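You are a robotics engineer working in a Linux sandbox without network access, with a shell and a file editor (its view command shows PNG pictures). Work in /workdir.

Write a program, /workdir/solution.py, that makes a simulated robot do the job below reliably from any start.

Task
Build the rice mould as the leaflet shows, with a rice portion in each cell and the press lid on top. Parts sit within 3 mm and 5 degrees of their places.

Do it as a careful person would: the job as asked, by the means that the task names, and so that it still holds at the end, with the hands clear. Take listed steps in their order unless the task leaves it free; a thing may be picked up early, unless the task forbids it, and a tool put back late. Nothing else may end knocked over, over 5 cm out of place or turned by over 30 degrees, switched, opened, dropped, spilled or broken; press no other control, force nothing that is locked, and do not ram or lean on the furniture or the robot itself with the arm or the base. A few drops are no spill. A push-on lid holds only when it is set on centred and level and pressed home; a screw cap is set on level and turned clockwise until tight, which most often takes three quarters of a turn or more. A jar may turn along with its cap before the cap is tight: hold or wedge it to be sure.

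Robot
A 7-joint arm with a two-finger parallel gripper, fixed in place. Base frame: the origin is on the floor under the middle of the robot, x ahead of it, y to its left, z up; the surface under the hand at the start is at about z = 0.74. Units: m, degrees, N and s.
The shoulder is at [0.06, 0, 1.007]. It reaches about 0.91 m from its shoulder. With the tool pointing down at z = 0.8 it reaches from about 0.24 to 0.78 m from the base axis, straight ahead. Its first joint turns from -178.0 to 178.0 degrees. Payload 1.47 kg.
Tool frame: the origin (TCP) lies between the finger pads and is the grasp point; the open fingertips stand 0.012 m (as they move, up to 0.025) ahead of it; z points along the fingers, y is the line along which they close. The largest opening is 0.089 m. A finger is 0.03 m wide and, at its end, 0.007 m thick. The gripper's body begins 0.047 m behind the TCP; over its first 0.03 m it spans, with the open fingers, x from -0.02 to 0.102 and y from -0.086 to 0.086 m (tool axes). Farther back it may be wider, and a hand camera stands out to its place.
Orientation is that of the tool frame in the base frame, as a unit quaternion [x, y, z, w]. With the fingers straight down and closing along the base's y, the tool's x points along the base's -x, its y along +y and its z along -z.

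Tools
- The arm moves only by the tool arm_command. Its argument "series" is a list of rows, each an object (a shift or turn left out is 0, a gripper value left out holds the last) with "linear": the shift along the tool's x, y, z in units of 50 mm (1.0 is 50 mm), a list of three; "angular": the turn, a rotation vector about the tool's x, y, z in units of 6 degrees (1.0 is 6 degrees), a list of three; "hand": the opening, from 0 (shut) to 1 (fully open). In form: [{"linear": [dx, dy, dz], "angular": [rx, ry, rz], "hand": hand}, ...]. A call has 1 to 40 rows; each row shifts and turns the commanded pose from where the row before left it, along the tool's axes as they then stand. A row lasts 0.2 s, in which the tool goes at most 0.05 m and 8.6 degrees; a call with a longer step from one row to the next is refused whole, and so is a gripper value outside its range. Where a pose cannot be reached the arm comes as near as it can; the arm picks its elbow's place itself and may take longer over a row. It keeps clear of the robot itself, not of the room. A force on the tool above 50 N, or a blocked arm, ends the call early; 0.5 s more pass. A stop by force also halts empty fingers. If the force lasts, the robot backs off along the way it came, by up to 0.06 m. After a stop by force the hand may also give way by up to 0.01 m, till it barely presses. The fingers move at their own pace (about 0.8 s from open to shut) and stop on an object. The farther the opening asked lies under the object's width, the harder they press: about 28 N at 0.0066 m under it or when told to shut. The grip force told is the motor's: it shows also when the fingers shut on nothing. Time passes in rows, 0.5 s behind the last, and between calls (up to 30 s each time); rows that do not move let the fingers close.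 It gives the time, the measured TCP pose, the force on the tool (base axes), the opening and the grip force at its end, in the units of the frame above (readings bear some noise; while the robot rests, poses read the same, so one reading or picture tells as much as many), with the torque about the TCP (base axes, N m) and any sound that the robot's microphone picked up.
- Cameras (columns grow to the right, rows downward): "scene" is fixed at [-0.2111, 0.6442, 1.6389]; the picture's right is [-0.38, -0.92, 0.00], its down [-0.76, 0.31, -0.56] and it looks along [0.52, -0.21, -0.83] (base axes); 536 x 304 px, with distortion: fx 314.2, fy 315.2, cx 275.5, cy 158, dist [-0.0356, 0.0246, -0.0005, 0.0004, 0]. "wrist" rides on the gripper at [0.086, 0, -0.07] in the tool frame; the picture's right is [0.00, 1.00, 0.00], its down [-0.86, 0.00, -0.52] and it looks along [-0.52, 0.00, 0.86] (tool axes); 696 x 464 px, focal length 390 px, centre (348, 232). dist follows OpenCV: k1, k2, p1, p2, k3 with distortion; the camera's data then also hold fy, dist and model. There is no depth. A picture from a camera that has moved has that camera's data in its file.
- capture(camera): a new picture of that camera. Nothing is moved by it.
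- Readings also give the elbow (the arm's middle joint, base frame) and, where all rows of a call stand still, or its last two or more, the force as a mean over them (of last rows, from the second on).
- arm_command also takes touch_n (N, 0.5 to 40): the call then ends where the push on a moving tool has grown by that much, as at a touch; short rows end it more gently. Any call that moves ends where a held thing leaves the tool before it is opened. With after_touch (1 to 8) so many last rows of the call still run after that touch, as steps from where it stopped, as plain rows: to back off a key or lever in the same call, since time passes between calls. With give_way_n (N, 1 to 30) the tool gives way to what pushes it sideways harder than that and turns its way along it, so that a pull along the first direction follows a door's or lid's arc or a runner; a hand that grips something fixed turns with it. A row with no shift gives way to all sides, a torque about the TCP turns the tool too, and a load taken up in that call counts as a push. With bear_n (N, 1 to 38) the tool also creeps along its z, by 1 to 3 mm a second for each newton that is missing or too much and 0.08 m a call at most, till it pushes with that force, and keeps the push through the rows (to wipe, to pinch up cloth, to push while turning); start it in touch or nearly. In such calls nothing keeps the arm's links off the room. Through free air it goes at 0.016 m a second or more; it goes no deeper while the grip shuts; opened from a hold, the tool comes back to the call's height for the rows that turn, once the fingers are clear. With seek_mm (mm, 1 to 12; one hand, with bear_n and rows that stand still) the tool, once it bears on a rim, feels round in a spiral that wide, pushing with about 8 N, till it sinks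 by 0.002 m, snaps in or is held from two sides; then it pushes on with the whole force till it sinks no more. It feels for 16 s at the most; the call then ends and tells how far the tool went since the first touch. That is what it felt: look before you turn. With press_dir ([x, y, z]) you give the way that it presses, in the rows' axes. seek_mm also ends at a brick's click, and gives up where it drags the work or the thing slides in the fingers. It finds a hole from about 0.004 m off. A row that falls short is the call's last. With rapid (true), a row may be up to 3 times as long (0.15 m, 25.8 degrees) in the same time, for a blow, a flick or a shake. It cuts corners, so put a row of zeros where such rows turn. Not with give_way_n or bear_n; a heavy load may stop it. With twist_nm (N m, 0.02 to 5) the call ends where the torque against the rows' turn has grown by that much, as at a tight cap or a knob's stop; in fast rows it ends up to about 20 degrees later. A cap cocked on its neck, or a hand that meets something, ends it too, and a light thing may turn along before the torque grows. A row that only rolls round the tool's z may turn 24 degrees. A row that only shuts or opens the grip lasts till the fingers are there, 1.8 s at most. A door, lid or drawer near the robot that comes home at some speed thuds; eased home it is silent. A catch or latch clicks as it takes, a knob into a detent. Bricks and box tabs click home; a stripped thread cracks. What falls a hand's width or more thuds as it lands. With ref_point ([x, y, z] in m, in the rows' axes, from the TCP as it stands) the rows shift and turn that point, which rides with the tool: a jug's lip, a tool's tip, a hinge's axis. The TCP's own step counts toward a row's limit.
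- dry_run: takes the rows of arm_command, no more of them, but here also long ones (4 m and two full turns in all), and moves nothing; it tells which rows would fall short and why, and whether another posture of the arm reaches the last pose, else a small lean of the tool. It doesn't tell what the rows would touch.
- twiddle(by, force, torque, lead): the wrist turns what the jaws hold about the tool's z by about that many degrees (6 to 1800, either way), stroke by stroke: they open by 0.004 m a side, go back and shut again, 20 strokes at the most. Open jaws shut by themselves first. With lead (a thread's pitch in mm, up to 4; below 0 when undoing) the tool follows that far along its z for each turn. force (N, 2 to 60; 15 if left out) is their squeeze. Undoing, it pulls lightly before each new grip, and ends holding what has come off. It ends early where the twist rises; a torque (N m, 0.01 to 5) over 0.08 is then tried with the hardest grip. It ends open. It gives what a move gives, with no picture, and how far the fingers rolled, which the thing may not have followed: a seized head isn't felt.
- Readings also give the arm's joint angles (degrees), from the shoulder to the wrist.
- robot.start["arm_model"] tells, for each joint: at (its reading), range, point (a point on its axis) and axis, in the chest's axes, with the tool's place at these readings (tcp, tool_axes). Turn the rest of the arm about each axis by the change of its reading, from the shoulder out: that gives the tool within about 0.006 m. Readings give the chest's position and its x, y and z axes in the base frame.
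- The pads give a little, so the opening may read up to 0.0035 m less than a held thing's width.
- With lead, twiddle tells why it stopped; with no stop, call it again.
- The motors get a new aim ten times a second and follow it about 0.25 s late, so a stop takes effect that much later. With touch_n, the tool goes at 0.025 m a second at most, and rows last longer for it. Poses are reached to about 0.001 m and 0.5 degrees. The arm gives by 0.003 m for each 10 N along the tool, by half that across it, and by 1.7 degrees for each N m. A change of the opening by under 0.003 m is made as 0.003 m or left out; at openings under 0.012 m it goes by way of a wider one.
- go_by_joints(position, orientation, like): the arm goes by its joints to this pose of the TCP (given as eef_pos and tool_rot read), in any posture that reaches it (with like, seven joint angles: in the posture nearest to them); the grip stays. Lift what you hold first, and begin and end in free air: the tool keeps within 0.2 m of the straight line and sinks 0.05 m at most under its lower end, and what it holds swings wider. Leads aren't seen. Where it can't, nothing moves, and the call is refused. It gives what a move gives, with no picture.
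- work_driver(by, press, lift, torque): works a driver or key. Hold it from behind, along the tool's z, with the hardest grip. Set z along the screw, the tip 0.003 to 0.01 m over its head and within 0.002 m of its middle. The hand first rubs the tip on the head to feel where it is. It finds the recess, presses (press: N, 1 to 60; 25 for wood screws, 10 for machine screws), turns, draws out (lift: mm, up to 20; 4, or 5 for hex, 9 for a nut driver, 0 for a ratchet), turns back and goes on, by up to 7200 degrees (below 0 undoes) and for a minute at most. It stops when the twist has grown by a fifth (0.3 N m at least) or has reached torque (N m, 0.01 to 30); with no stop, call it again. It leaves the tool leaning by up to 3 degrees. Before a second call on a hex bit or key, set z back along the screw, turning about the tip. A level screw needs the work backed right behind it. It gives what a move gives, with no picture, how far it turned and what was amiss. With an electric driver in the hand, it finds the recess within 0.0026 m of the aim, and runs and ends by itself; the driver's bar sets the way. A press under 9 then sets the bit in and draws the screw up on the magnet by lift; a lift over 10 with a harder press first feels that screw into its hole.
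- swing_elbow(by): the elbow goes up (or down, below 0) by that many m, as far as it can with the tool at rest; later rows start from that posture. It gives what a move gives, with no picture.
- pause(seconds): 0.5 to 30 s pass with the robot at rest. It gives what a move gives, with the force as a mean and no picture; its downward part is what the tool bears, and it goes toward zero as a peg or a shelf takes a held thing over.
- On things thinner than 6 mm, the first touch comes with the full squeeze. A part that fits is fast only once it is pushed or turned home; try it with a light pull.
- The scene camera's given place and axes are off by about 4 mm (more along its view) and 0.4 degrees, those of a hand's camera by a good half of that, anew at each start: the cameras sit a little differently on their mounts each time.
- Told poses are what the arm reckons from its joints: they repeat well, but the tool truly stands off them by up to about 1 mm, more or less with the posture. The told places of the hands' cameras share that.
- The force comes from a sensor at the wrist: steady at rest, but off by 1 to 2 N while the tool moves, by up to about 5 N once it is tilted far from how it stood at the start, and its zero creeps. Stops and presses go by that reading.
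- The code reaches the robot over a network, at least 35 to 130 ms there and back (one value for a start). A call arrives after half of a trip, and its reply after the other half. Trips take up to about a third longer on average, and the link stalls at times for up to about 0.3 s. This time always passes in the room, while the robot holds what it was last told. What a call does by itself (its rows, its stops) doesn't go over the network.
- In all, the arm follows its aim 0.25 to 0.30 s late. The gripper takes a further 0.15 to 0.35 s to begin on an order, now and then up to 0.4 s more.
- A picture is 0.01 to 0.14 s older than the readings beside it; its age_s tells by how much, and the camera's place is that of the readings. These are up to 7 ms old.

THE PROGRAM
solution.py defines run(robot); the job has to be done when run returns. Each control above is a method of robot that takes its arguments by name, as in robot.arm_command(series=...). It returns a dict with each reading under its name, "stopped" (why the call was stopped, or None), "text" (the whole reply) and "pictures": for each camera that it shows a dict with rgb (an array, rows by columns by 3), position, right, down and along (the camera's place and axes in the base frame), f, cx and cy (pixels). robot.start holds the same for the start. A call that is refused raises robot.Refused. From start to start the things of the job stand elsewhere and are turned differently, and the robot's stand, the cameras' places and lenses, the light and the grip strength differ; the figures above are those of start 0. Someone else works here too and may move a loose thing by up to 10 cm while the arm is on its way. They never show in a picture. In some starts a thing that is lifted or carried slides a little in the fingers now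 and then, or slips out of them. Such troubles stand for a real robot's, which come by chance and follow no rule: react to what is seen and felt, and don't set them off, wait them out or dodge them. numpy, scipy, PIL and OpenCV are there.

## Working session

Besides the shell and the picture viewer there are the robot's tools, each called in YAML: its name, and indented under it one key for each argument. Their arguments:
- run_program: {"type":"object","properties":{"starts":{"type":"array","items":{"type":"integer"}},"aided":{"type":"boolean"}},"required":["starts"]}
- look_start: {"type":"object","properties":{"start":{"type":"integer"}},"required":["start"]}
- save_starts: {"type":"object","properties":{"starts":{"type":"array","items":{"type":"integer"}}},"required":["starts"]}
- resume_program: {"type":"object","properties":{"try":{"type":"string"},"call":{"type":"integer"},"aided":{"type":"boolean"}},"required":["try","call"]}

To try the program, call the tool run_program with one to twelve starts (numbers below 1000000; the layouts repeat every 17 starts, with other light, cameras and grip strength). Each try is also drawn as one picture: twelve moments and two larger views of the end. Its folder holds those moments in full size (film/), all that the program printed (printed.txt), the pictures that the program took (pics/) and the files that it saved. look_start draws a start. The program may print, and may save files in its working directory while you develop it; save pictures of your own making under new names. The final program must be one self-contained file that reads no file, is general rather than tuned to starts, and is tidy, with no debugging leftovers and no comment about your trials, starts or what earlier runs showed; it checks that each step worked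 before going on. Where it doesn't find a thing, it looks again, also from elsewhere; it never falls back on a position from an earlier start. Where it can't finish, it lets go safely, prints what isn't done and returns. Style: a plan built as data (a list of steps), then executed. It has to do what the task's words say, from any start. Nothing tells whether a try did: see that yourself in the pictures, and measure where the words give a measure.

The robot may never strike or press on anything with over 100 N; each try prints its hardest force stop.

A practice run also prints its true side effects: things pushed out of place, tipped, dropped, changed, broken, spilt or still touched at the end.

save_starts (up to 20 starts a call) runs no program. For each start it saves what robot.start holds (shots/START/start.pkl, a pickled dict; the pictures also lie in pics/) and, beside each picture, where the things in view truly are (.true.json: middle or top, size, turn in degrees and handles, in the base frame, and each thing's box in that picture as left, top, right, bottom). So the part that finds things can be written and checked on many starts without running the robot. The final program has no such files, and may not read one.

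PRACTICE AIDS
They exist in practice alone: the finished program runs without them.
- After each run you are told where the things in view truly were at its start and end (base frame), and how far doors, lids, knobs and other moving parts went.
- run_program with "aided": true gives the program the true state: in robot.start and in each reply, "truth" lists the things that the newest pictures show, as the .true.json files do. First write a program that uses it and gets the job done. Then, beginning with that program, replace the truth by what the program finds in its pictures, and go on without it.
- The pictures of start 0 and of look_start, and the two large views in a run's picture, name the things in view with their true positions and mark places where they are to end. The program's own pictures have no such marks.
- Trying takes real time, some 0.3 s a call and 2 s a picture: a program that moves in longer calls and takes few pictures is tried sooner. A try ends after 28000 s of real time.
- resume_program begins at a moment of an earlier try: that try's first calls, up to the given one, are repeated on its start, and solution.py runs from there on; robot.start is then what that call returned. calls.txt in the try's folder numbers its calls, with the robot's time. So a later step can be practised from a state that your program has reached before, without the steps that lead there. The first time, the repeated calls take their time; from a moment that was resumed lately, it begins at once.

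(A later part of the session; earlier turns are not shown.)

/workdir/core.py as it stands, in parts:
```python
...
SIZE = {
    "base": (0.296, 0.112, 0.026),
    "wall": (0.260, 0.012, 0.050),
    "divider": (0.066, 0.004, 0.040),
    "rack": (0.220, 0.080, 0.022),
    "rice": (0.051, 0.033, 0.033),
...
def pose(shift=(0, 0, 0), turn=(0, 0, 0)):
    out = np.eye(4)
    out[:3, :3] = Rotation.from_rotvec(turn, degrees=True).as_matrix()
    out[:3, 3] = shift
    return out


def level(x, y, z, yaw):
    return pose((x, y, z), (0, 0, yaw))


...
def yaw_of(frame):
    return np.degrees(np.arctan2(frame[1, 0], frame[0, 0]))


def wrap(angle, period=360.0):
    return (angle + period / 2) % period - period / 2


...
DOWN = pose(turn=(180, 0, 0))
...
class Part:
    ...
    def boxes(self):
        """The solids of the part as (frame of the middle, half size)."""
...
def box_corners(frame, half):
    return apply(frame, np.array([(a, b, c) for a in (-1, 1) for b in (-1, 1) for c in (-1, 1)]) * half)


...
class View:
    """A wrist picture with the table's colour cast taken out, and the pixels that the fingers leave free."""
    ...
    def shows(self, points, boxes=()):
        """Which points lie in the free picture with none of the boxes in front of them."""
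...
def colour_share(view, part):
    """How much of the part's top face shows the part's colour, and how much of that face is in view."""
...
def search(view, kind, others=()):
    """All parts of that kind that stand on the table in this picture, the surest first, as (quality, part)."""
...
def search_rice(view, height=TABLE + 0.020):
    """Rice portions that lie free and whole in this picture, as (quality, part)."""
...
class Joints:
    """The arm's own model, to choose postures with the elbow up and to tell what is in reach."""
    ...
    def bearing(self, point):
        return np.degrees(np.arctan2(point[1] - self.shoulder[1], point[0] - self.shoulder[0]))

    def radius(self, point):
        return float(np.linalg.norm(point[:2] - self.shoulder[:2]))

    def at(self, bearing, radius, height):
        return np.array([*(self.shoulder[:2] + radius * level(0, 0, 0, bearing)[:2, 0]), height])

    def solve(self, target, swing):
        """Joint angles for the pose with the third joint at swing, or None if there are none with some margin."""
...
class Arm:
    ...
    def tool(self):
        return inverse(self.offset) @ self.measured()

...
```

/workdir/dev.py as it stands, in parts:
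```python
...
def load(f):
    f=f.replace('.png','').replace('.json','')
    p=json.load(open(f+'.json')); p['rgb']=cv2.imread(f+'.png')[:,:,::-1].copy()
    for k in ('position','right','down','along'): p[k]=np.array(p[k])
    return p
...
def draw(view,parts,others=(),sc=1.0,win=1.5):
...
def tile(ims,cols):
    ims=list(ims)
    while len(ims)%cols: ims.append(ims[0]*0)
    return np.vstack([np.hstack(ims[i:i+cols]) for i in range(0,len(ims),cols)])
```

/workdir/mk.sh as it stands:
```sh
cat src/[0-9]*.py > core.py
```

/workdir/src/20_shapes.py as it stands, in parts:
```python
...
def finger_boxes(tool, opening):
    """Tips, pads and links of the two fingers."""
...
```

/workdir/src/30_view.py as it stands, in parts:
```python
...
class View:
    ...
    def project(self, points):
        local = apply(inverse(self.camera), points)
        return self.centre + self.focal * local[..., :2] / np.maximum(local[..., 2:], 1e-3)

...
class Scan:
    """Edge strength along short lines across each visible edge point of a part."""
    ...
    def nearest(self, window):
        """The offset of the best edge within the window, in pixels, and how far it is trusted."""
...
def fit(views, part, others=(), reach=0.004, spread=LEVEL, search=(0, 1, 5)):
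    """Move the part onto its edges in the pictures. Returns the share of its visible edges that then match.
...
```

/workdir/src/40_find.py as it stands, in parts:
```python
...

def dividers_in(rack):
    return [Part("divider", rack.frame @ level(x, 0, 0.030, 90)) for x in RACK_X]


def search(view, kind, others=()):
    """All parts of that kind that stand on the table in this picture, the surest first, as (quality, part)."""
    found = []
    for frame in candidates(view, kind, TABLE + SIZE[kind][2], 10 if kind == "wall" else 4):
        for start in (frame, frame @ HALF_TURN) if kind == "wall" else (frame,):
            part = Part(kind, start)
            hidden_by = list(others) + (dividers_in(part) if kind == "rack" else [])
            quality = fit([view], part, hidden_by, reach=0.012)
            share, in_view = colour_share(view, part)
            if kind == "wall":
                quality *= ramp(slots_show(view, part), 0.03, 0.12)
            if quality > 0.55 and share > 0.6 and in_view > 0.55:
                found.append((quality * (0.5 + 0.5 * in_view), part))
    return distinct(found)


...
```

View /workdir/v/a.png

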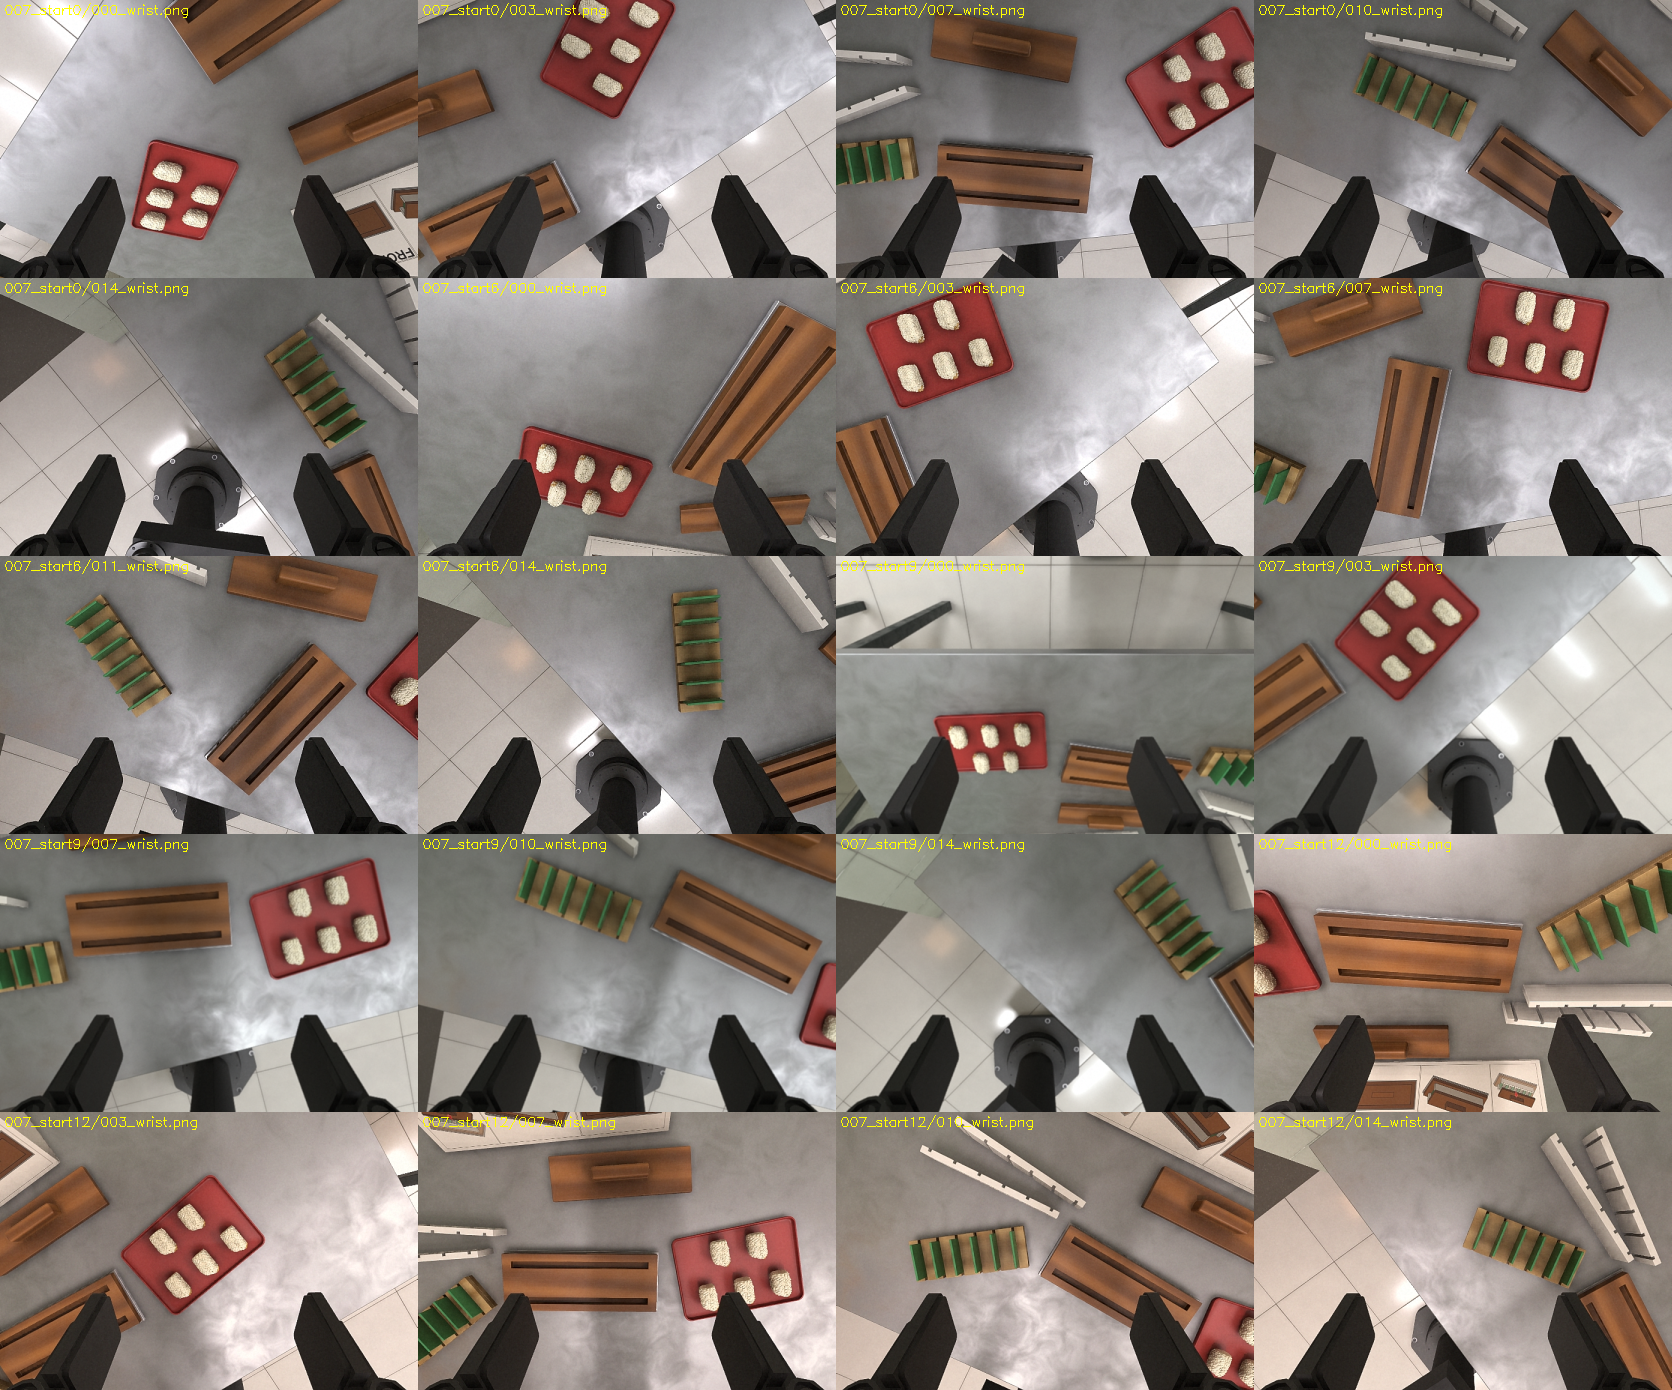

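```bash
cd /workdir; sh mk.sh; cat > t_find.py <<'EOF'
import sys,glob,json,time,numpy as np,cv2
import core as C, dev
NAMES={'mould base':'base','slotted wall':'wall','press lid':'lid','rice portion':'rice','divider':'divider'}
def truth(n):
    out=[]
    T=json.load(open(f'shots/{n%17}/pics/000_scene.true.json'))['things']
    for t in T:
        k=NAMES.get(t['name'])
        if k: out.append((k,np.array(t['centre']),t['yaw']+(90 if k in('rice','divider') else 0)))
    d=[t for t in out if t[0]=='divider']
    out.append(('rack',np.mean([t[1] for t in d],0),d[0][2]-90))
    return out
if __name__=='__main__':
  ims=[]
  for f in sys.argv[1:]:
    n=int(f.split('start')[1].split('/')[0]); tr=truth(n)
    v=C.View(dev.load(f),np.eye(4),0.0888); s=f[5:]+' '; parts=[]
    t0=time.time()
    for kind in ('base','rack','lid','wall','rice'):
        found=C.search_rice(v) if kind=='rice' else C.search(v,kind)
        for q,p in found:
            parts.append(p)
            c=[t for t in tr if t[0]==kind]; t=min(c,key=lambda t:np.linalg.norm(t[1][:2]-p.frame[:2,3]))
            e=np.linalg.norm(t[1][:2]-p.frame[:2,3])*1000; a=C.wrap(C.yaw_of(p.frame)-t[2],360 if kind=='wall' else 180)
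            s+=f'{kind}{"!!!" if e>8 or abs(a)>(10 if kind=="rice" else 3) else ""}({q:.2f},{e:.0f},{a:.0f}) '
        for t in tr:
            if t[0]==kind and not any(np.linalg.norm(t[1][:2]-p.frame[:2,3])<0.02 for q,p in found):
                p=C.Part(kind,C.level(*t[1][:2],C.TABLE+C.SIZE[kind][2],t[2]))
                sh=v.shows(C.box_corners(*p.boxes()[0])).mean()
                if sh>0.7: s+=f'MISS-{kind}({sh:.1f}) '
    print(s,f'{time.time()-t0:.1f}s'); ims.append(dev.draw(v,parts,sc=0.6))
  cv2.imwrite('v/a.png',dev.tile(ims,4))
EOF
python t_find.py $(ls runs/007_start*/pics/0*wrist.png | grep -v 000_)
```

```text
007_start0/pics/003_wrist.png rice(0.98,4,4) rice(0.95,4,6) rice(0.90,5,5) MISS-rice(0.9) MISS-rice(0.9)  6.1s
007_start0/pics/007_wrist.png base(0.94,3,0) rack(0.49,3,0) lid!!!(0.83,240,6) lid(0.81,1,0) wall!!!(0.60,49,0) rice(0.74,6,7) rice(0.66,7,5) rice(0.75,7,8) rice(0.65,6,7)  7.1s
007_start0/pics/010_wrist.png base!!!(0.60,53,0) rack(0.89,2,0) lid!!!(0.52,259,6) MISS-lid(0.9) wall(0.95,1,0)  6.6s
007_start0/pics/014_wrist.png rack(0.80,2,0) wall(0.95,3,-0)  5.5s
007_start1/pics/003_wrist.png lid(0.78,4,0) rice(0.86,1,3) rice(0.94,1,3) rice(0.99,2,2) rice(0.88,1,2) rice(0.95,2,3)  6.9s
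007_start1/pics/007_wrist.png base(0.88,2,0) lid(0.79,1,0) lid!!!(0.78,228,-38) rice(0.77,4,6) rice(0.87,3,7) rice(0.95,2,6) rice(0.78,4,6) rice(0.86,3,5)  5.7s
007_start1/pics/010_wrist.png base(0.89,1,0) rack(0.72,1,1) lid(0.98,1,0) lid!!!(0.64,244,-37) wall(1.00,2,1) wall(1.00,2,0) rice(0.56,5,5)  7.4s
007_start1/pics/014_wrist.png rack(0.94,2,1) wall(1.00,2,1) wall(0.96,2,0)  7.1s
007_start10/pics/003_wrist.png base!!!(0.68,30,0) lid!!!(0.56,265,51) rice(0.87,6,5) rice!!!(0.75,8,5) rice(0.86,6,5) MISS-rice(0.9) MISS-rice(0.9)  7.0s
007_start10/pics/007_wrist.png base(0.96,2,0) rack(0.77,1,0) rice(0.88,5,7) rice(0.79,4,7) rice(0.85,5,7) rice(0.69,6,6) MISS-rice(0.8)  6.5s
007_start10/pics/010_wrist.png base(1.00,2,0) rack(0.88,1,0) lid!!!(0.71,299,51) MISS-lid(0.8) wall(1.00,2,-0) wall(0.93,2,-0) rice!!!(0.81,387,-52)  5.7s
007_start10/pics/014_wrist.png rack(0.95,2,0) wall(1.00,2,-0) wall(0.90,3,-0)  6.9s
007_start12/pics/003_wrist.png lid(0.61,6,0) rice(0.91,3,4) rice(0.97,2,5) rice(0.95,1,4) rice(0.98,1,6) rice(0.99,1,5)  6.8s
007_start12/pics/007_wrist.png base(0.89,4,1) rack(0.71,7,0) lid(0.89,4,0) lid!!!(0.81,205,-4) wall!!!(0.58,50,0) rice(0.65,4,7) rice(0.85,2,7) rice(0.75,3,7) MISS-rice(0.9)  5.5s
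007_start12/pics/010_wrist.png base(0.83,2,1) rack(0.85,4,1) lid(0.60,3,0) lid!!!(0.54,212,-4) wall(0.93,4,0) wall(0.89,5,1)  6.4s
007_start12/pics/014_wrist.png base!!!(0.55,57,1) rack(0.91,1,1) lid!!!(0.76,203,-4) wall(1.00,1,1) wall(1.00,1,0)  6.5s
007_start3/pics/003_wrist.png base(0.70,2,-0) lid!!!(0.47,215,19) rice(0.94,2,4) rice(0.99,2,5) rice(0.99,2,6) rice(0.91,3,4) rice(0.93,3,5)  6.4s
007_start3/pics/007_wrist.png base(0.96,1,-0) rack(0.82,2,0) lid(0.58,2,-1) rice(0.87,2,6) rice(0.78,2,6) rice(0.68,2,7) rice(0.85,2,7) rice(0.75,2,6)  5.2s
007_start3/pics/010_wrist.png MISS-base(0.8) rack(0.63,3,0) MISS-lid(1.0) wall(1.00,3,-0) MISS-rice(0.9)  5.8s
007_start3/pics/014_wrist.png rack(0.90,2,0) lid!!!(0.50,41,-1) wall(1.00,2,-0) wall(0.87,2,0)  6.0s
007_start6/pics/003_wrist.png base!!!(0.62,54,-1) lid!!!(0.50,233,61) rice(0.75,2,4) rice(0.84,2,4) rice(0.91,1,3) rice(0.73,1,3) rice(0.80,1,2)  6.0s
007_start6/pics/007_wrist.png base(0.99,4,-0) lid!!!(0.83,236,60) lid(0.58,2,-0) rice(0.82,2,7) rice(0.90,1,6) rice(0.96,2,4) rice(0.80,1,4) rice(0.86,1,6)  4.8s
007_start6/pics/011_wrist.png base(1.00,3,0) rack(0.94,4,0) lid!!!(0.60,238,60) MISS-lid(0.8) MISS-rice(0.9)  5.6s
007_start6/pics/014_wrist.png rack(0.98,3,1) wall(0.79,4,0)  6.0s
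007_start7/pics/003_wrist.png base(0.86,2,-0) lid!!!(0.80,286,-72) rice(0.96,3,3) rice(1.00,3,3) rice(0.96,4,3) rice(0.98,4,5) rice(0.97,4,3)  6.2s
007_start7/pics/007_wrist.png base(1.00,2,-0) rack!!!(0.51,11,-1) wall(0.82,3,-1) wall!!!(0.58,47,0) rice(0.71,5,4) rice(0.63,5,4) rice(0.83,5,5) rice(0.73,5,5)  5.1s
007_start7/pics/010_wrist.png base(0.85,3,-0) rack(0.95,2,-1) lid!!!(0.89,321,-72) wall(1.00,3,-1) wall(0.85,3,0)  7.1s
007_start7/pics/014_wrist.png rack(0.97,3,-0) wall(0.97,4,-1) wall!!!(0.84,45,0) MISS-wall(0.8)  6.8s
007_start9/pics/003_wrist.png base!!!(0.68,28,-1) lid!!!(0.54,206,-5) rice(0.93,3,5) rice(0.96,3,4) rice(0.86,4,4) rice(0.95,3,5) rice(0.87,3,5)  7.5s
007_start9/pics/007_wrist.png base(0.91,1,-0) rice(0.88,2,6) rice(0.79,3,7) rice(0.69,2,5) rice(0.85,3,7) rice(0.75,2,7)  6.7s
007_start9/pics/010_wrist.png base(0.96,4,-0) rack(0.81,1,-0) lid!!!(0.78,177,-5)  6.2s
007_start9/pics/014_wrist.png rack(0.78,2,0)  6.9s
```

View /workdir/start0/pics/000_scene.png

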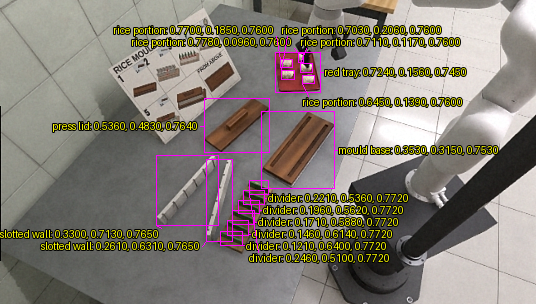

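```bash
cd /workdir; ls start0/pics runs/005_start8 runs/005_start8/pics | head -80; python -c "
import json
T=json.load(open('shots/0/pics/000_scene.true.json'));print([k for k in T]);
for t in T['things'][-4:]: print(t)"; ls v
```

```text
runs/005_start8:
calls.txt
film
film.png
pics
printed.txt
solution.py

runs/005_start8/pics:
000_scene.json
000_scene.png
000_wrist.json
000_wrist.png
025_wrist.json
025_wrist.png
033_wrist.json
033_wrist.png
041_wrist.json
041_wrist.png
049_wrist.json
049_wrist.png
057_wrist.json
057_wrist.png
065_wrist.json
065_wrist.png
074_wrist.json
074_wrist.png
087_wrist.json
087_wrist.png
097_wrist.json
097_wrist.png
100_wrist.json
100_wrist.png
104_wrist.json
104_wrist.png
114_wrist.json
114_wrist.png
117_wrist.json
117_wrist.png
120_wrist.json
120_wrist.png
125_wrist.json
125_wrist.png
128_wrist.json
128_wrist.png

start0/pics:
000_scene.json
000_scene.png
000_wrist.json
000_wrist.png
['time_s', 'things']
{'name': 'rice portion', 'centre': [0.703, 0.206, 0.76], 'size': [0.033, 0.051, 0.033], 'yaw': -18.0, 'tilt': 0, 'foot_top_z': [0.744, 0.777], 'box': [281, 70, 294, 79]}
{'name': 'rice portion', 'centre': [0.77, 0.185, 0.76], 'size': [0.033, 0.051, 0.033], 'yaw': -18.0, 'tilt': 0, 'foot_top_z': [0.744, 0.777], 'box': [280, 59, 292, 67]}
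{'name': 'press lid', 'centre': [0.536, 0.483, 0.764], 'size': [0.26, 0.082, 0.048], 'yaw': 118.0, 'tilt': 0, 'foot_top_z': [0.74, 0.788], 'box': [204, 98, 269, 152]}
{'name': 'red tray', 'centre': [0.724, 0.156, 0.745], 'size': [0.24, 0.17, 0.011], 'yaw': -18.0, 'tilt': 0, 'foot_top_z': [0.74, 0.751], 'box': [275, 52, 320, 92]}
a.png
b.png
s0.png
sc0.png
sc1.png
w.png
```

```bash
cd /workdir; cat > t_reach.py <<'EOF'
import pickle,numpy as np,time
import core as C
from core import *
from t_find import truth
st=pickle.load(open('shots/0/start.pkl','rb'))
J=Joints(st); print(J.limits.tolist(), J.full_stretch, J.points.round(3), J.tool[:3,3])
for n in range(17):
    st=pickle.load(open(f'shots/{n}/start.pkl','rb')); J=Joints(st)
    s=f'{n:2d} '
    for k,c,yaw in truth(n):
        r=J.radius(c); rel=abs(wrap(yaw-J.bearing(c),180))
        if k=='base': s+=f'base r{r:.2f} rel{rel:.0f} | '
        if r>0.70 and k!='rack': s+=f'{k} r{r:.3f} rel{rel:.0f}; '
    print(s, J.shoulder.round(3))
for z in (0.78,0.83,0.88,0.93):
  s=f'z{z} '
  for lean in (0,5,10,15,20,25,30,35,40,50):
    r=0.6
    while J.solve(pose(J.at(0,r,z))@DOWN@pose(turn=(0,lean,0)),0) is not None: r+=0.005
    s+=f'{lean}:{r-.005:.3f} '
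  print(s)
EOF
python t_reach.py
```

```text
[[-175.0, 175.0], [-116.0, 118.0], [-175.0, 175.0], [-3.0, 181.0], [-175.0, 175.0], [-95.0, 178.0], [-175.0, 175.0]] 0.6488938477015711 [[ 0.06   0.     1.007]
 [ 0.06   0.     1.007]
 [ 0.039 -0.011  1.299]
 [ 0.085  0.014  1.303]
 [ 0.393  0.18   1.268]
 [ 0.393  0.18   1.268]
 [ 0.46   0.216  1.171]] [0.46   0.2156 1.0214]
 0 base r0.43 rel77 | wall r0.762 rel56; rice r0.724 rel64; rice r0.734 rel57;  [0.06  0.    1.007]
 1 base r0.32 rel32 | wall r0.716 rel75;  [0.06  0.    1.007]
 2 base r0.47 rel72 | wall r0.783 rel65;  [0.06  0.    1.007]
 3 base r0.44 rel18 | wall r0.738 rel63;  [ 0.06  -0.     1.007]
 4 base r0.39 rel22 | wall r0.722 rel37;  [0.06  0.    1.007]
 5 base r0.40 rel78 |  [ 0.06  -0.     1.007]
 6 base r0.47 rel25 | wall r0.869 rel44; wall r0.772 rel60; rice r0.711 rel1; rice r0.714 rel5; lid r0.729 rel88;  [0.06  0.    1.007]
 7 base r0.53 rel6 | wall r0.703 rel60; lid r0.746 rel57;  [ 0.06  -0.     1.007]
 8 base r0.34 rel74 |  [ 0.06  -0.     1.007]
 9 base r0.61 rel85 | wall r0.863 rel77; wall r0.806 rel47; lid r0.803 rel90;  [0.06  0.    1.007]
10 base r0.47 rel39 | wall r0.724 rel74; rice r0.742 rel60; rice r0.703 rel50; rice r0.757 rel53; lid r0.766 rel88;  [0.06  0.    1.007]
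11 base r0.43 rel8 | rice r0.703 rel40; rice r0.710 rel29; rice r0.747 rel34;  [0.06  0.    1.007]
12 base r0.46 rel77 |  [ 0.06  -0.     1.007]
13 base r0.53 rel82 | wall r0.785 rel89;  [ 0.06  -0.     1.007]
14 base r0.54 rel73 | wall r0.704 rel67; rice r0.707 rel34; lid r0.705 rel85;  [ 0.06  -0.     1.007]
15 base r0.54 rel74 | wall r0.798 rel62; lid r0.719 rel78;  [ 0.06  -0.     1.007]
16 base r0.44 rel55 | wall r0.712 rel62; lid r0.724 rel71;  [ 0.06  -0.     1.007]
z0.78 0:0.715 5:0.740 10:0.760 15:0.780 20:0.795 25:0.815 30:0.830 35:0.840 40:0.850 50:0.865 
z0.83 0:0.715 5:0.735 10:0.755 15:0.775 20:0.795 25:0.815 30:0.830 35:0.845 40:0.855 50:0.875 
z0.88 0:0.705 5:0.730 10:0.750 15:0.770 20:0.790 25:0.810 30:0.830 35:0.845 40:0.855 50:0.880 
z0.93 0:0.695 5:0.715 10:0.740 15:0.760 20:0.785 25:0.805 30:0.820 35:0.840 40:0.855 50:0.880 
```

```bash
cd /workdir; python - <<'EOF'
import re
s=open('src/20_shapes.py').read()
s+='''

def hand_boxes(tool, opening):
    """The fingers, their links and the camera."""
    return finger_boxes(tool, opening) + [(tool @ pose((0, 0, -0.087)), np.array([0.022, 0.05 + 0.4 * opening, 0.04])),
                                          (tool @ pose((0.06, 0, -0.077)), np.array([0.044, 0.045, 0.03]))]


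def clearance(first, second):
    """The gap between two boxes along the axis that parts them best; below zero where they overlap."""
    (frame_a, half_a), (frame_b, half_b) = first, second
    a, b = frame_a[:3, :3].T, frame_b[:3, :3].T
    axes = np.vstack([a, b, np.cross(a[:, None], b[None]).reshape(9, 3)])
    lengths = np.linalg.norm(axes, axis=1)
    axes = axes[lengths > 0.05] / lengths[lengths > 0.05, None]
    return float((np.abs(axes @ (frame_a - frame_b)[:3, 3]) - np.abs(axes @ a.T) @ half_a - np.abs(axes @ b.T) @ half_b).max())


def lowest(boxes):
    return min(box_corners(*box)[:, 2].min() for box in boxes)
'''
open('src/20_shapes.py','w').write(s)
s=open('src/40_find.py').read()
s=s.replace('''def dividers_in(rack):''','''def ends_match(view, part, others=()):
    """How many of the part's two ends lie on an edge in the picture; none if one in view does not."""
    scan = Scan(view, part, others, 0)
    if len(scan.points) < 4:
        return 0
    offsets, trust = scan.nearest(1.5)
    across = np.abs(scan.points["along"][:, 1]) > 0.9
    ends = [across & (sign * scan.points["at"][:, 0] > SIZE[part.kind][0] / 2 - 0.002) for sign in (-1, 1)]
    shares = [np.mean((trust * (np.abs(offsets) < 1.5))[end]) for end in ends if end.sum() >= 2]
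    return len(shares) if min(shares, default=0) > 0.3 else 0


def dividers_in(rack):''')
s=s.replace('''            if quality > 0.55 and share > 0.6 and in_view > 0.55:
                found.append((quality * (0.5 + 0.5 * in_view), part))''','''            ends = ends_match(view, part, hidden_by)
            if quality > 0.55 and share > 0.6 and in_view > 0.55 and ends:
                found.append((quality * (0.3 + 0.4 * in_view + 0.15 * ends), part))''')
open('src/40_find.py','w').write(s)
EOF
sh mk.sh; python t_find.py $(ls runs/007_start*/pics/0*wrist.png | grep -v 000_) | sed 's/rice([^)]*) //g'
```

```text
007_start0/pics/003_wrist.png MISS-MISS- 6.2s
007_start0/pics/007_wrist.png MISS-base(0.8) rack(0.43,3,0) MISS-lid(1.0)  6.9s
007_start0/pics/010_wrist.png base!!!(0.45,109,0) rack(0.89,2,0) lid!!!(0.45,259,6) MISS-lid(0.9) wall(0.95,1,0)  6.6s
007_start0/pics/014_wrist.png MISS-rack(1.0) wall(0.81,3,-0)  5.7s
007_start1/pics/003_wrist.png lid(0.68,4,0)  6.7s
007_start1/pics/007_wrist.png base(0.90,2,0) lid(0.79,1,0)  5.7s
007_start1/pics/010_wrist.png MISS-rack(1.0) lid(0.98,1,0) lid!!!(0.55,244,-37) wall(1.00,2,1) wall(1.00,2,0)  6.9s
007_start1/pics/014_wrist.png rack(0.94,2,1) wall(1.00,2,1) wall(0.82,2,0)  6.5s
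007_start10/pics/003_wrist.png lid!!!(0.48,265,51) rice!!!(0.75,8,5) MISS-MISS- 6.9s
007_start10/pics/007_wrist.png base(0.96,2,0) rack(0.66,1,0) MISS- 7.0s
007_start10/pics/010_wrist.png base(1.00,2,0) MISS-rack(1.0) MISS-lid(0.8) wall(1.00,2,-0) wall(0.79,2,-0) rice!!!(0.81,387,-52)  5.8s
007_start10/pics/014_wrist.png rack(0.95,2,0) wall(1.00,2,-0)  7.2s
007_start12/pics/003_wrist.png lid(0.53,6,0)  6.8s
007_start12/pics/007_wrist.png MISS-base(0.8) rack(0.61,7,0) lid(0.89,4,0) MISS- 5.8s
007_start12/pics/010_wrist.png base(0.72,2,1) rack(0.85,4,1) lid(0.51,3,0) lid!!!(0.43,240,-4) MISS-wall(0.9) MISS-wall(1.0)  6.5s
007_start12/pics/014_wrist.png rack(0.91,1,1) lid!!!(0.66,203,-4) wall(1.00,1,1) wall(1.00,1,0)  6.5s
007_start3/pics/003_wrist.png MISS-base(1.0)  6.9s
007_start3/pics/007_wrist.png base(0.96,1,-0) rack(0.70,2,0) MISS-lid(0.8)  5.9s
007_start3/pics/010_wrist.png MISS-base(0.8) rack(0.63,3,0) MISS-lid(1.0) wall(1.00,3,-0) MISS- 7.1s
007_start3/pics/014_wrist.png rack(0.90,2,0) wall(1.00,2,-0)  7.3s
007_start6/pics/003_wrist.png lid!!!(0.43,233,61)  6.8s
007_start6/pics/007_wrist.png base(0.99,4,-0) MISS-lid(0.8)  6.2s
007_start6/pics/011_wrist.png base(1.00,3,0) rack(0.94,4,0) MISS-lid(0.8) MISS- 7.3s
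007_start6/pics/014_wrist.png rack(0.98,3,1) wall(0.69,4,0)  7.1s
007_start7/pics/003_wrist.png base(0.88,2,-0) lid!!!(0.69,286,-72)  6.6s
007_start7/pics/007_wrist.png base(1.00,2,-0) wall(0.71,3,-1)  5.8s
007_start7/pics/010_wrist.png base(0.88,3,-0) rack(0.95,2,-1) lid!!!(0.76,321,-72) wall(1.00,3,-1) wall(0.73,3,0)  6.8s
007_start7/pics/014_wrist.png rack(0.97,3,-0) wall(0.83,4,-1) wall(0.71,4,0)  6.5s
007_start9/pics/003_wrist.png lid!!!(0.46,206,-5)  6.5s
007_start9/pics/007_wrist.png MISS-base(1.0)  6.9s
007_start9/pics/010_wrist.png base(0.81,4,-0) rack(0.81,1,-0)  6.8s
007_start9/pics/014_wrist.png MISS-rack(1.0)  6.7s
```

```bash
cd /workdir; cat > t_v.py <<'EOF'
import sys,numpy as np,cv2,core as C,dev
from t_find import truth
ims=[]
for a in sys.argv[1:]:
    f,kind=a.split(':'); n=int(f.split('start')[1].split('/')[0]); tr=truth(n)
    v=C.View(dev.load(f),np.eye(4),0.0888); parts=[]
    for t in tr:
        if t[0]!=kind: continue
        p=C.Part(kind,C.level(*t[1][:2],C.TABLE+C.SIZE[kind][2],t[2])); hb=C.dividers_in(p) if kind=='rack' else []
        q=C.fit([v],p,hb,reach=0.006,spread=(0.01,0.01,0.003,0,0,3)); print(a,round(q,2),C.ends_match(v,p,hb),p.frame[2,3].round(4),C.colour_share(v,p)); parts.append(p)
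    im=dev.draw(v,parts,hb,sc=2.0); c=(v.project(parts[0].frame[:3,3])*2).astype(int)
    im=cv2.copyMakeBorder(im,400,400,400,400,0); ims.append(im[c[1]+400-200:c[1]+400+200,c[0]+400-320:c[0]+400+320])
cv2.imwrite('v/a.png',dev.tile(ims,3))
EOF
R=runs/007_start; python t_v.py ${R}0/pics/007_wrist.png:base ${R}0/pics/007_wrist.png:lid ${R}0/pics/014_wrist.png:rack ${R}12/pics/010_wrist.png:wall ${R}3/pics/003_wrist.png:base ${R}3/pics/010_wrist.png:lid ${R}9/pics/007_wrist.png:base ${R}9/pics/014_wrist.png:rack ${R}1/pics/010_wrist.png:lid
```

```text
runs/007_start0/pics/007_wrist.png:base 1.0 2 0.7616 (1.0, 0.9607843137254902)
runs/007_start0/pics/007_wrist.png:lid 1.0 2 0.7552 (1.0, 1.0)
runs/007_start0/pics/014_wrist.png:rack 0.93 2 0.7578 (1.0, 1.0)
runs/007_start12/pics/010_wrist.png:wall 1.0 2 0.786 (0.9999560117721558, 1.0)
runs/007_start12/pics/010_wrist.png:wall 1.0 2 0.7855 (1.0, 1.0)
runs/007_start3/pics/003_wrist.png:base 1.0 2 0.7628 (1.0, 0.6470588235294118)
runs/007_start3/pics/010_wrist.png:lid 1.0 2 0.7566 (1.0, 1.0)
runs/007_start9/pics/007_wrist.png:base 1.0 2 0.7613 (1.0, 1.0)
runs/007_start9/pics/014_wrist.png:rack 0.98 2 0.7576 (1.0, 1.0)
runs/007_start1/pics/010_wrist.png:lid 0.98 2 0.7575 (1.0, 1.0)
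```

View /workdir/v/a.png

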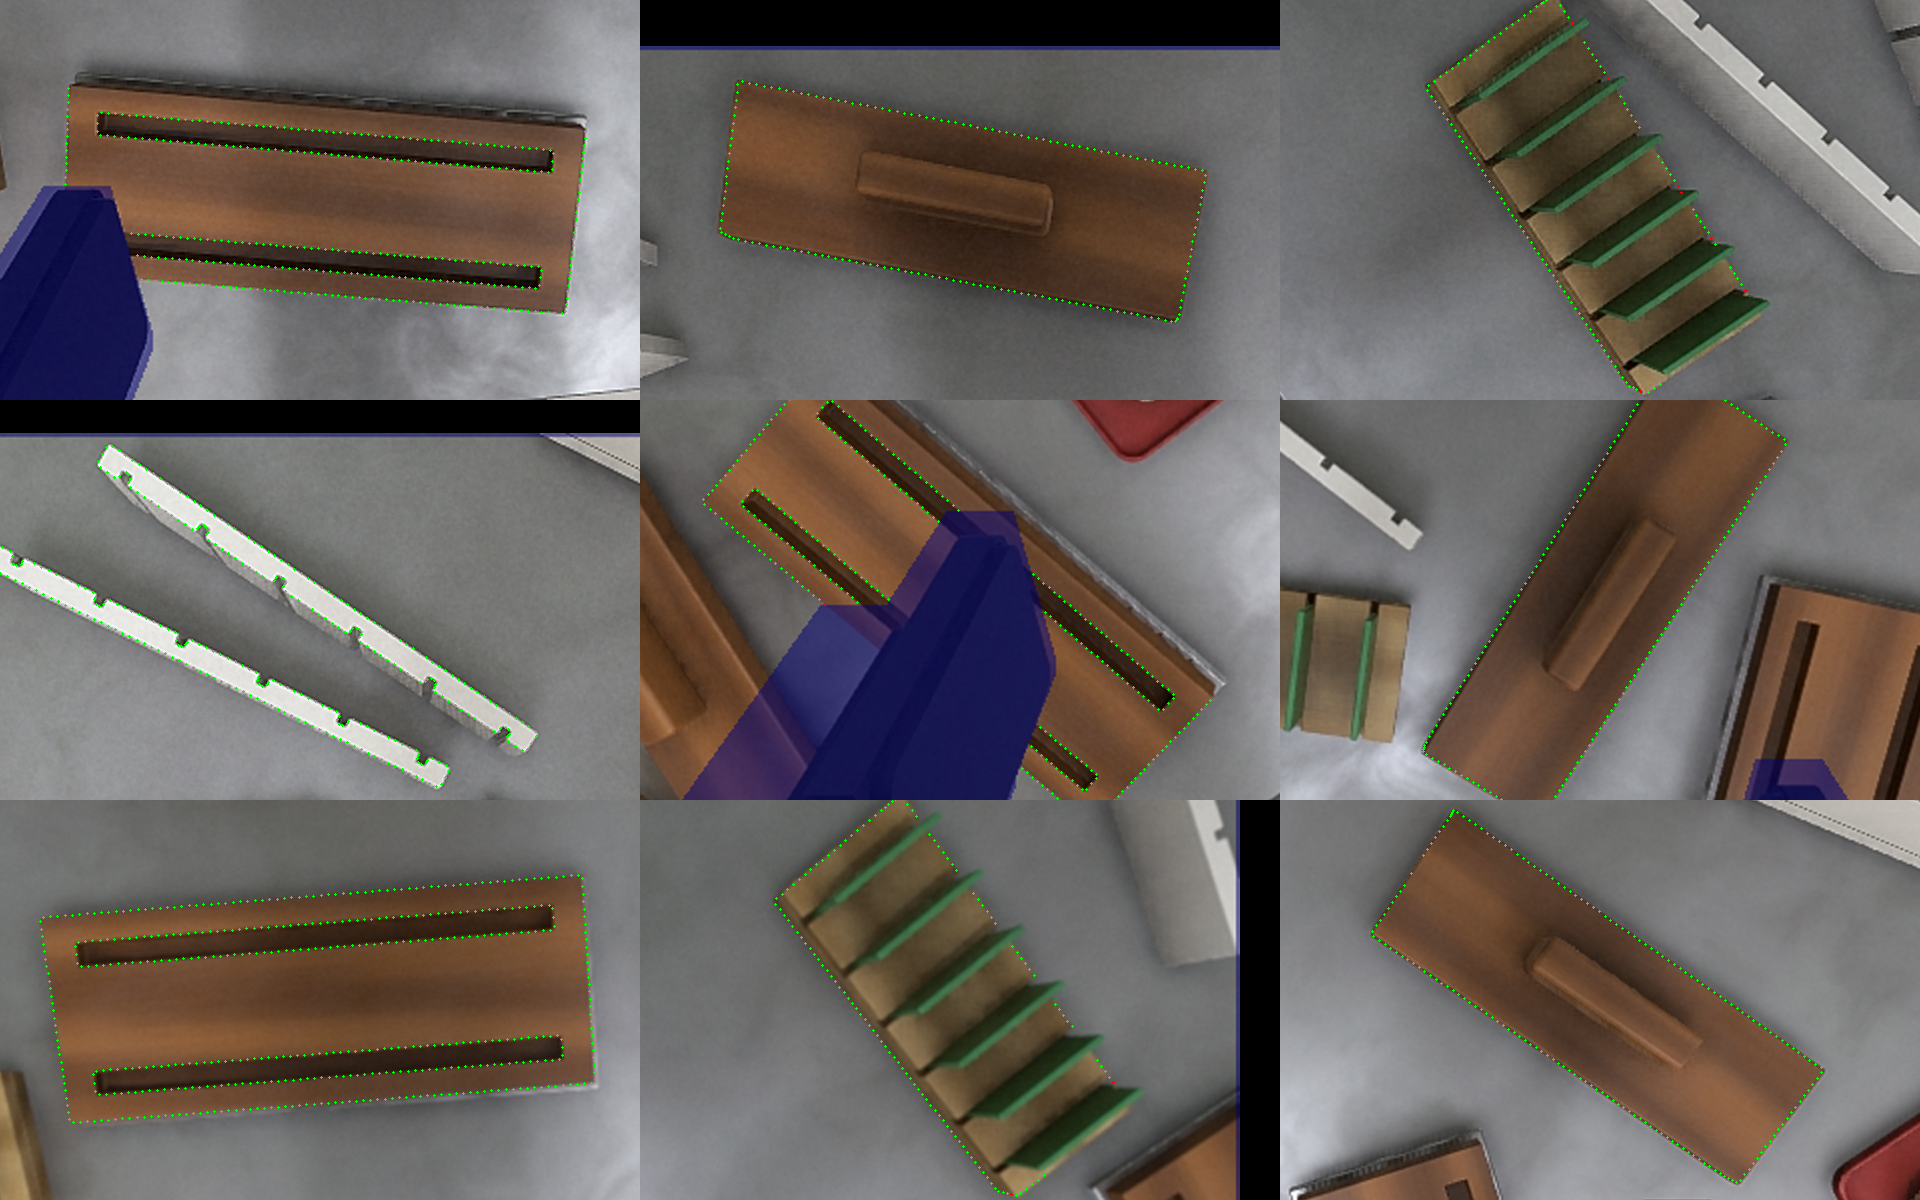

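```bash
cd /workdir; cat > t_f.py <<'EOF'
import sys,glob,numpy as np,cv2,core as C,dev
from t_find import truth
for f in sorted(glob.glob('runs/00[2347]*/pics/*wrist.png')+glob.glob('shots/*/pics/000_wrist.png')):
    n=int(f.split('start')[1].split('/')[0]) if 'start' in f else int(f.split('/')[1]); tr=truth(n)
    pic=dev.load(f); v=C.View(pic,np.eye(4),0.0888)
    t=[t for t in tr if t[0]=='base'][0]
    p=C.Part('base',C.level(*t[1][:2],0.766,t[2]))
    if C.colour_share(v,p)[1]<0.75: continue
    q=C.fit([v],p,[],reach=0.006,spread=(0.01,0.01,0.005,0,0,3))
    if q>0.9: print(f[5:-10],'f %.1f'%pic['f'],'h %.3f'%(v.camera[2,3]-0.766),'dz %.1f'%((p.frame[2,3]-0.766)*1000),'tilt %.0f'%np.degrees(np.arccos(-v.camera[2,2])),'ends',C.ends_match(v,p))
EOF
python t_f.py
```

```text
003_start5/pics/000 f 389.6 h 0.397 dz -3.1 tilt 31 ends 2
003_start5/pics/010 f 389.6 h 0.305 dz -2.8 tilt 31 ends 1
003_start5/pics/012 f 389.6 h 0.204 dz -2.7 tilt 31 ends 1
004_start8/pics/008 f 389.6 h 0.250 dz -1.1 tilt 16 ends 1
004_start8/pics/012 f 389.6 h 0.250 dz -1.2 tilt 16 ends 2
004_start8/pics/015 f 389.6 h 0.250 dz -1.5 tilt 16 ends 2
004_start8/pics/019 f 389.6 h 0.250 dz -1.1 tilt 16 ends 2
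004_start8/pics/022 f 389.6 h 0.250 dz -0.8 tilt 16 ends 1
007_start0/pics/007 f 389.6 h 0.434 dz -4.5 tilt 7 ends 2
007_start1/pics/007 f 389.6 h 0.434 dz -4.0 tilt 7 ends 2
007_start1/pics/010 f 389.6 h 0.434 dz -6.1 tilt 7 ends 0
007_start10/pics/000 f 389.6 h 0.346 dz 0.1 tilt 31 ends 1
007_start10/pics/007 f 389.6 h 0.434 dz -0.0 tilt 7 ends 2
007_start10/pics/010 f 389.6 h 0.434 dz 0.2 tilt 7 ends 2
007_start12/pics/000 f 389.6 h 0.319 dz 0.4 tilt 31 ends 2
007_start12/pics/007 f 389.6 h 0.434 dz -3.9 tilt 7 ends 2
007_start3/pics/000 f 389.6 h 0.334 dz -1.3 tilt 31 ends 1
007_start3/pics/007 f 389.6 h 0.434 dz -3.9 tilt 7 ends 2
007_start6/pics/000 f 389.6 h 0.312 dz 1.7 tilt 31 ends 2
007_start6/pics/007 f 389.6 h 0.433 dz -1.0 tilt 7 ends 2
007_start6/pics/011 f 389.6 h 0.434 dz -1.1 tilt 7 ends 2
007_start7/pics/007 f 389.6 h 0.434 dz 1.2 tilt 7 ends 2
007_start9/pics/007 f 389.6 h 0.434 dz -4.7 tilt 7 ends 2
007_start9/pics/010 f 389.6 h 0.433 dz -4.0 tilt 7 ends 1
/10/pics/000 f 389.6 h 0.346 dz 0.1 tilt 31 ends 1
/11/pics/000 f 389.6 h 0.323 dz -1.1 tilt 31 ends 1
/12/pics/000 f 389.6 h 0.319 dz 0.4 tilt 31 ends 2
/13/pics/000 f 389.6 h 0.398 dz -7.6 tilt 31 ends 2
/15/pics/000 f 389.6 h 0.391 dz 1.4 tilt 31 ends 2
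/16/pics/000 f 389.6 h 0.321 dz 1.6 tilt 31 ends 1
/3/pics/000 f 389.6 h 0.334 dz -1.3 tilt 31 ends 1
/43/pics/000 f 389.6 h 0.332 dz -3.3 tilt 31 ends 2
/5/pics/000 f 389.6 h 0.397 dz -3.1 tilt 31 ends 2
/6/pics/000 f 389.6 h 0.312 dz 1.7 tilt 31 ends 2
```

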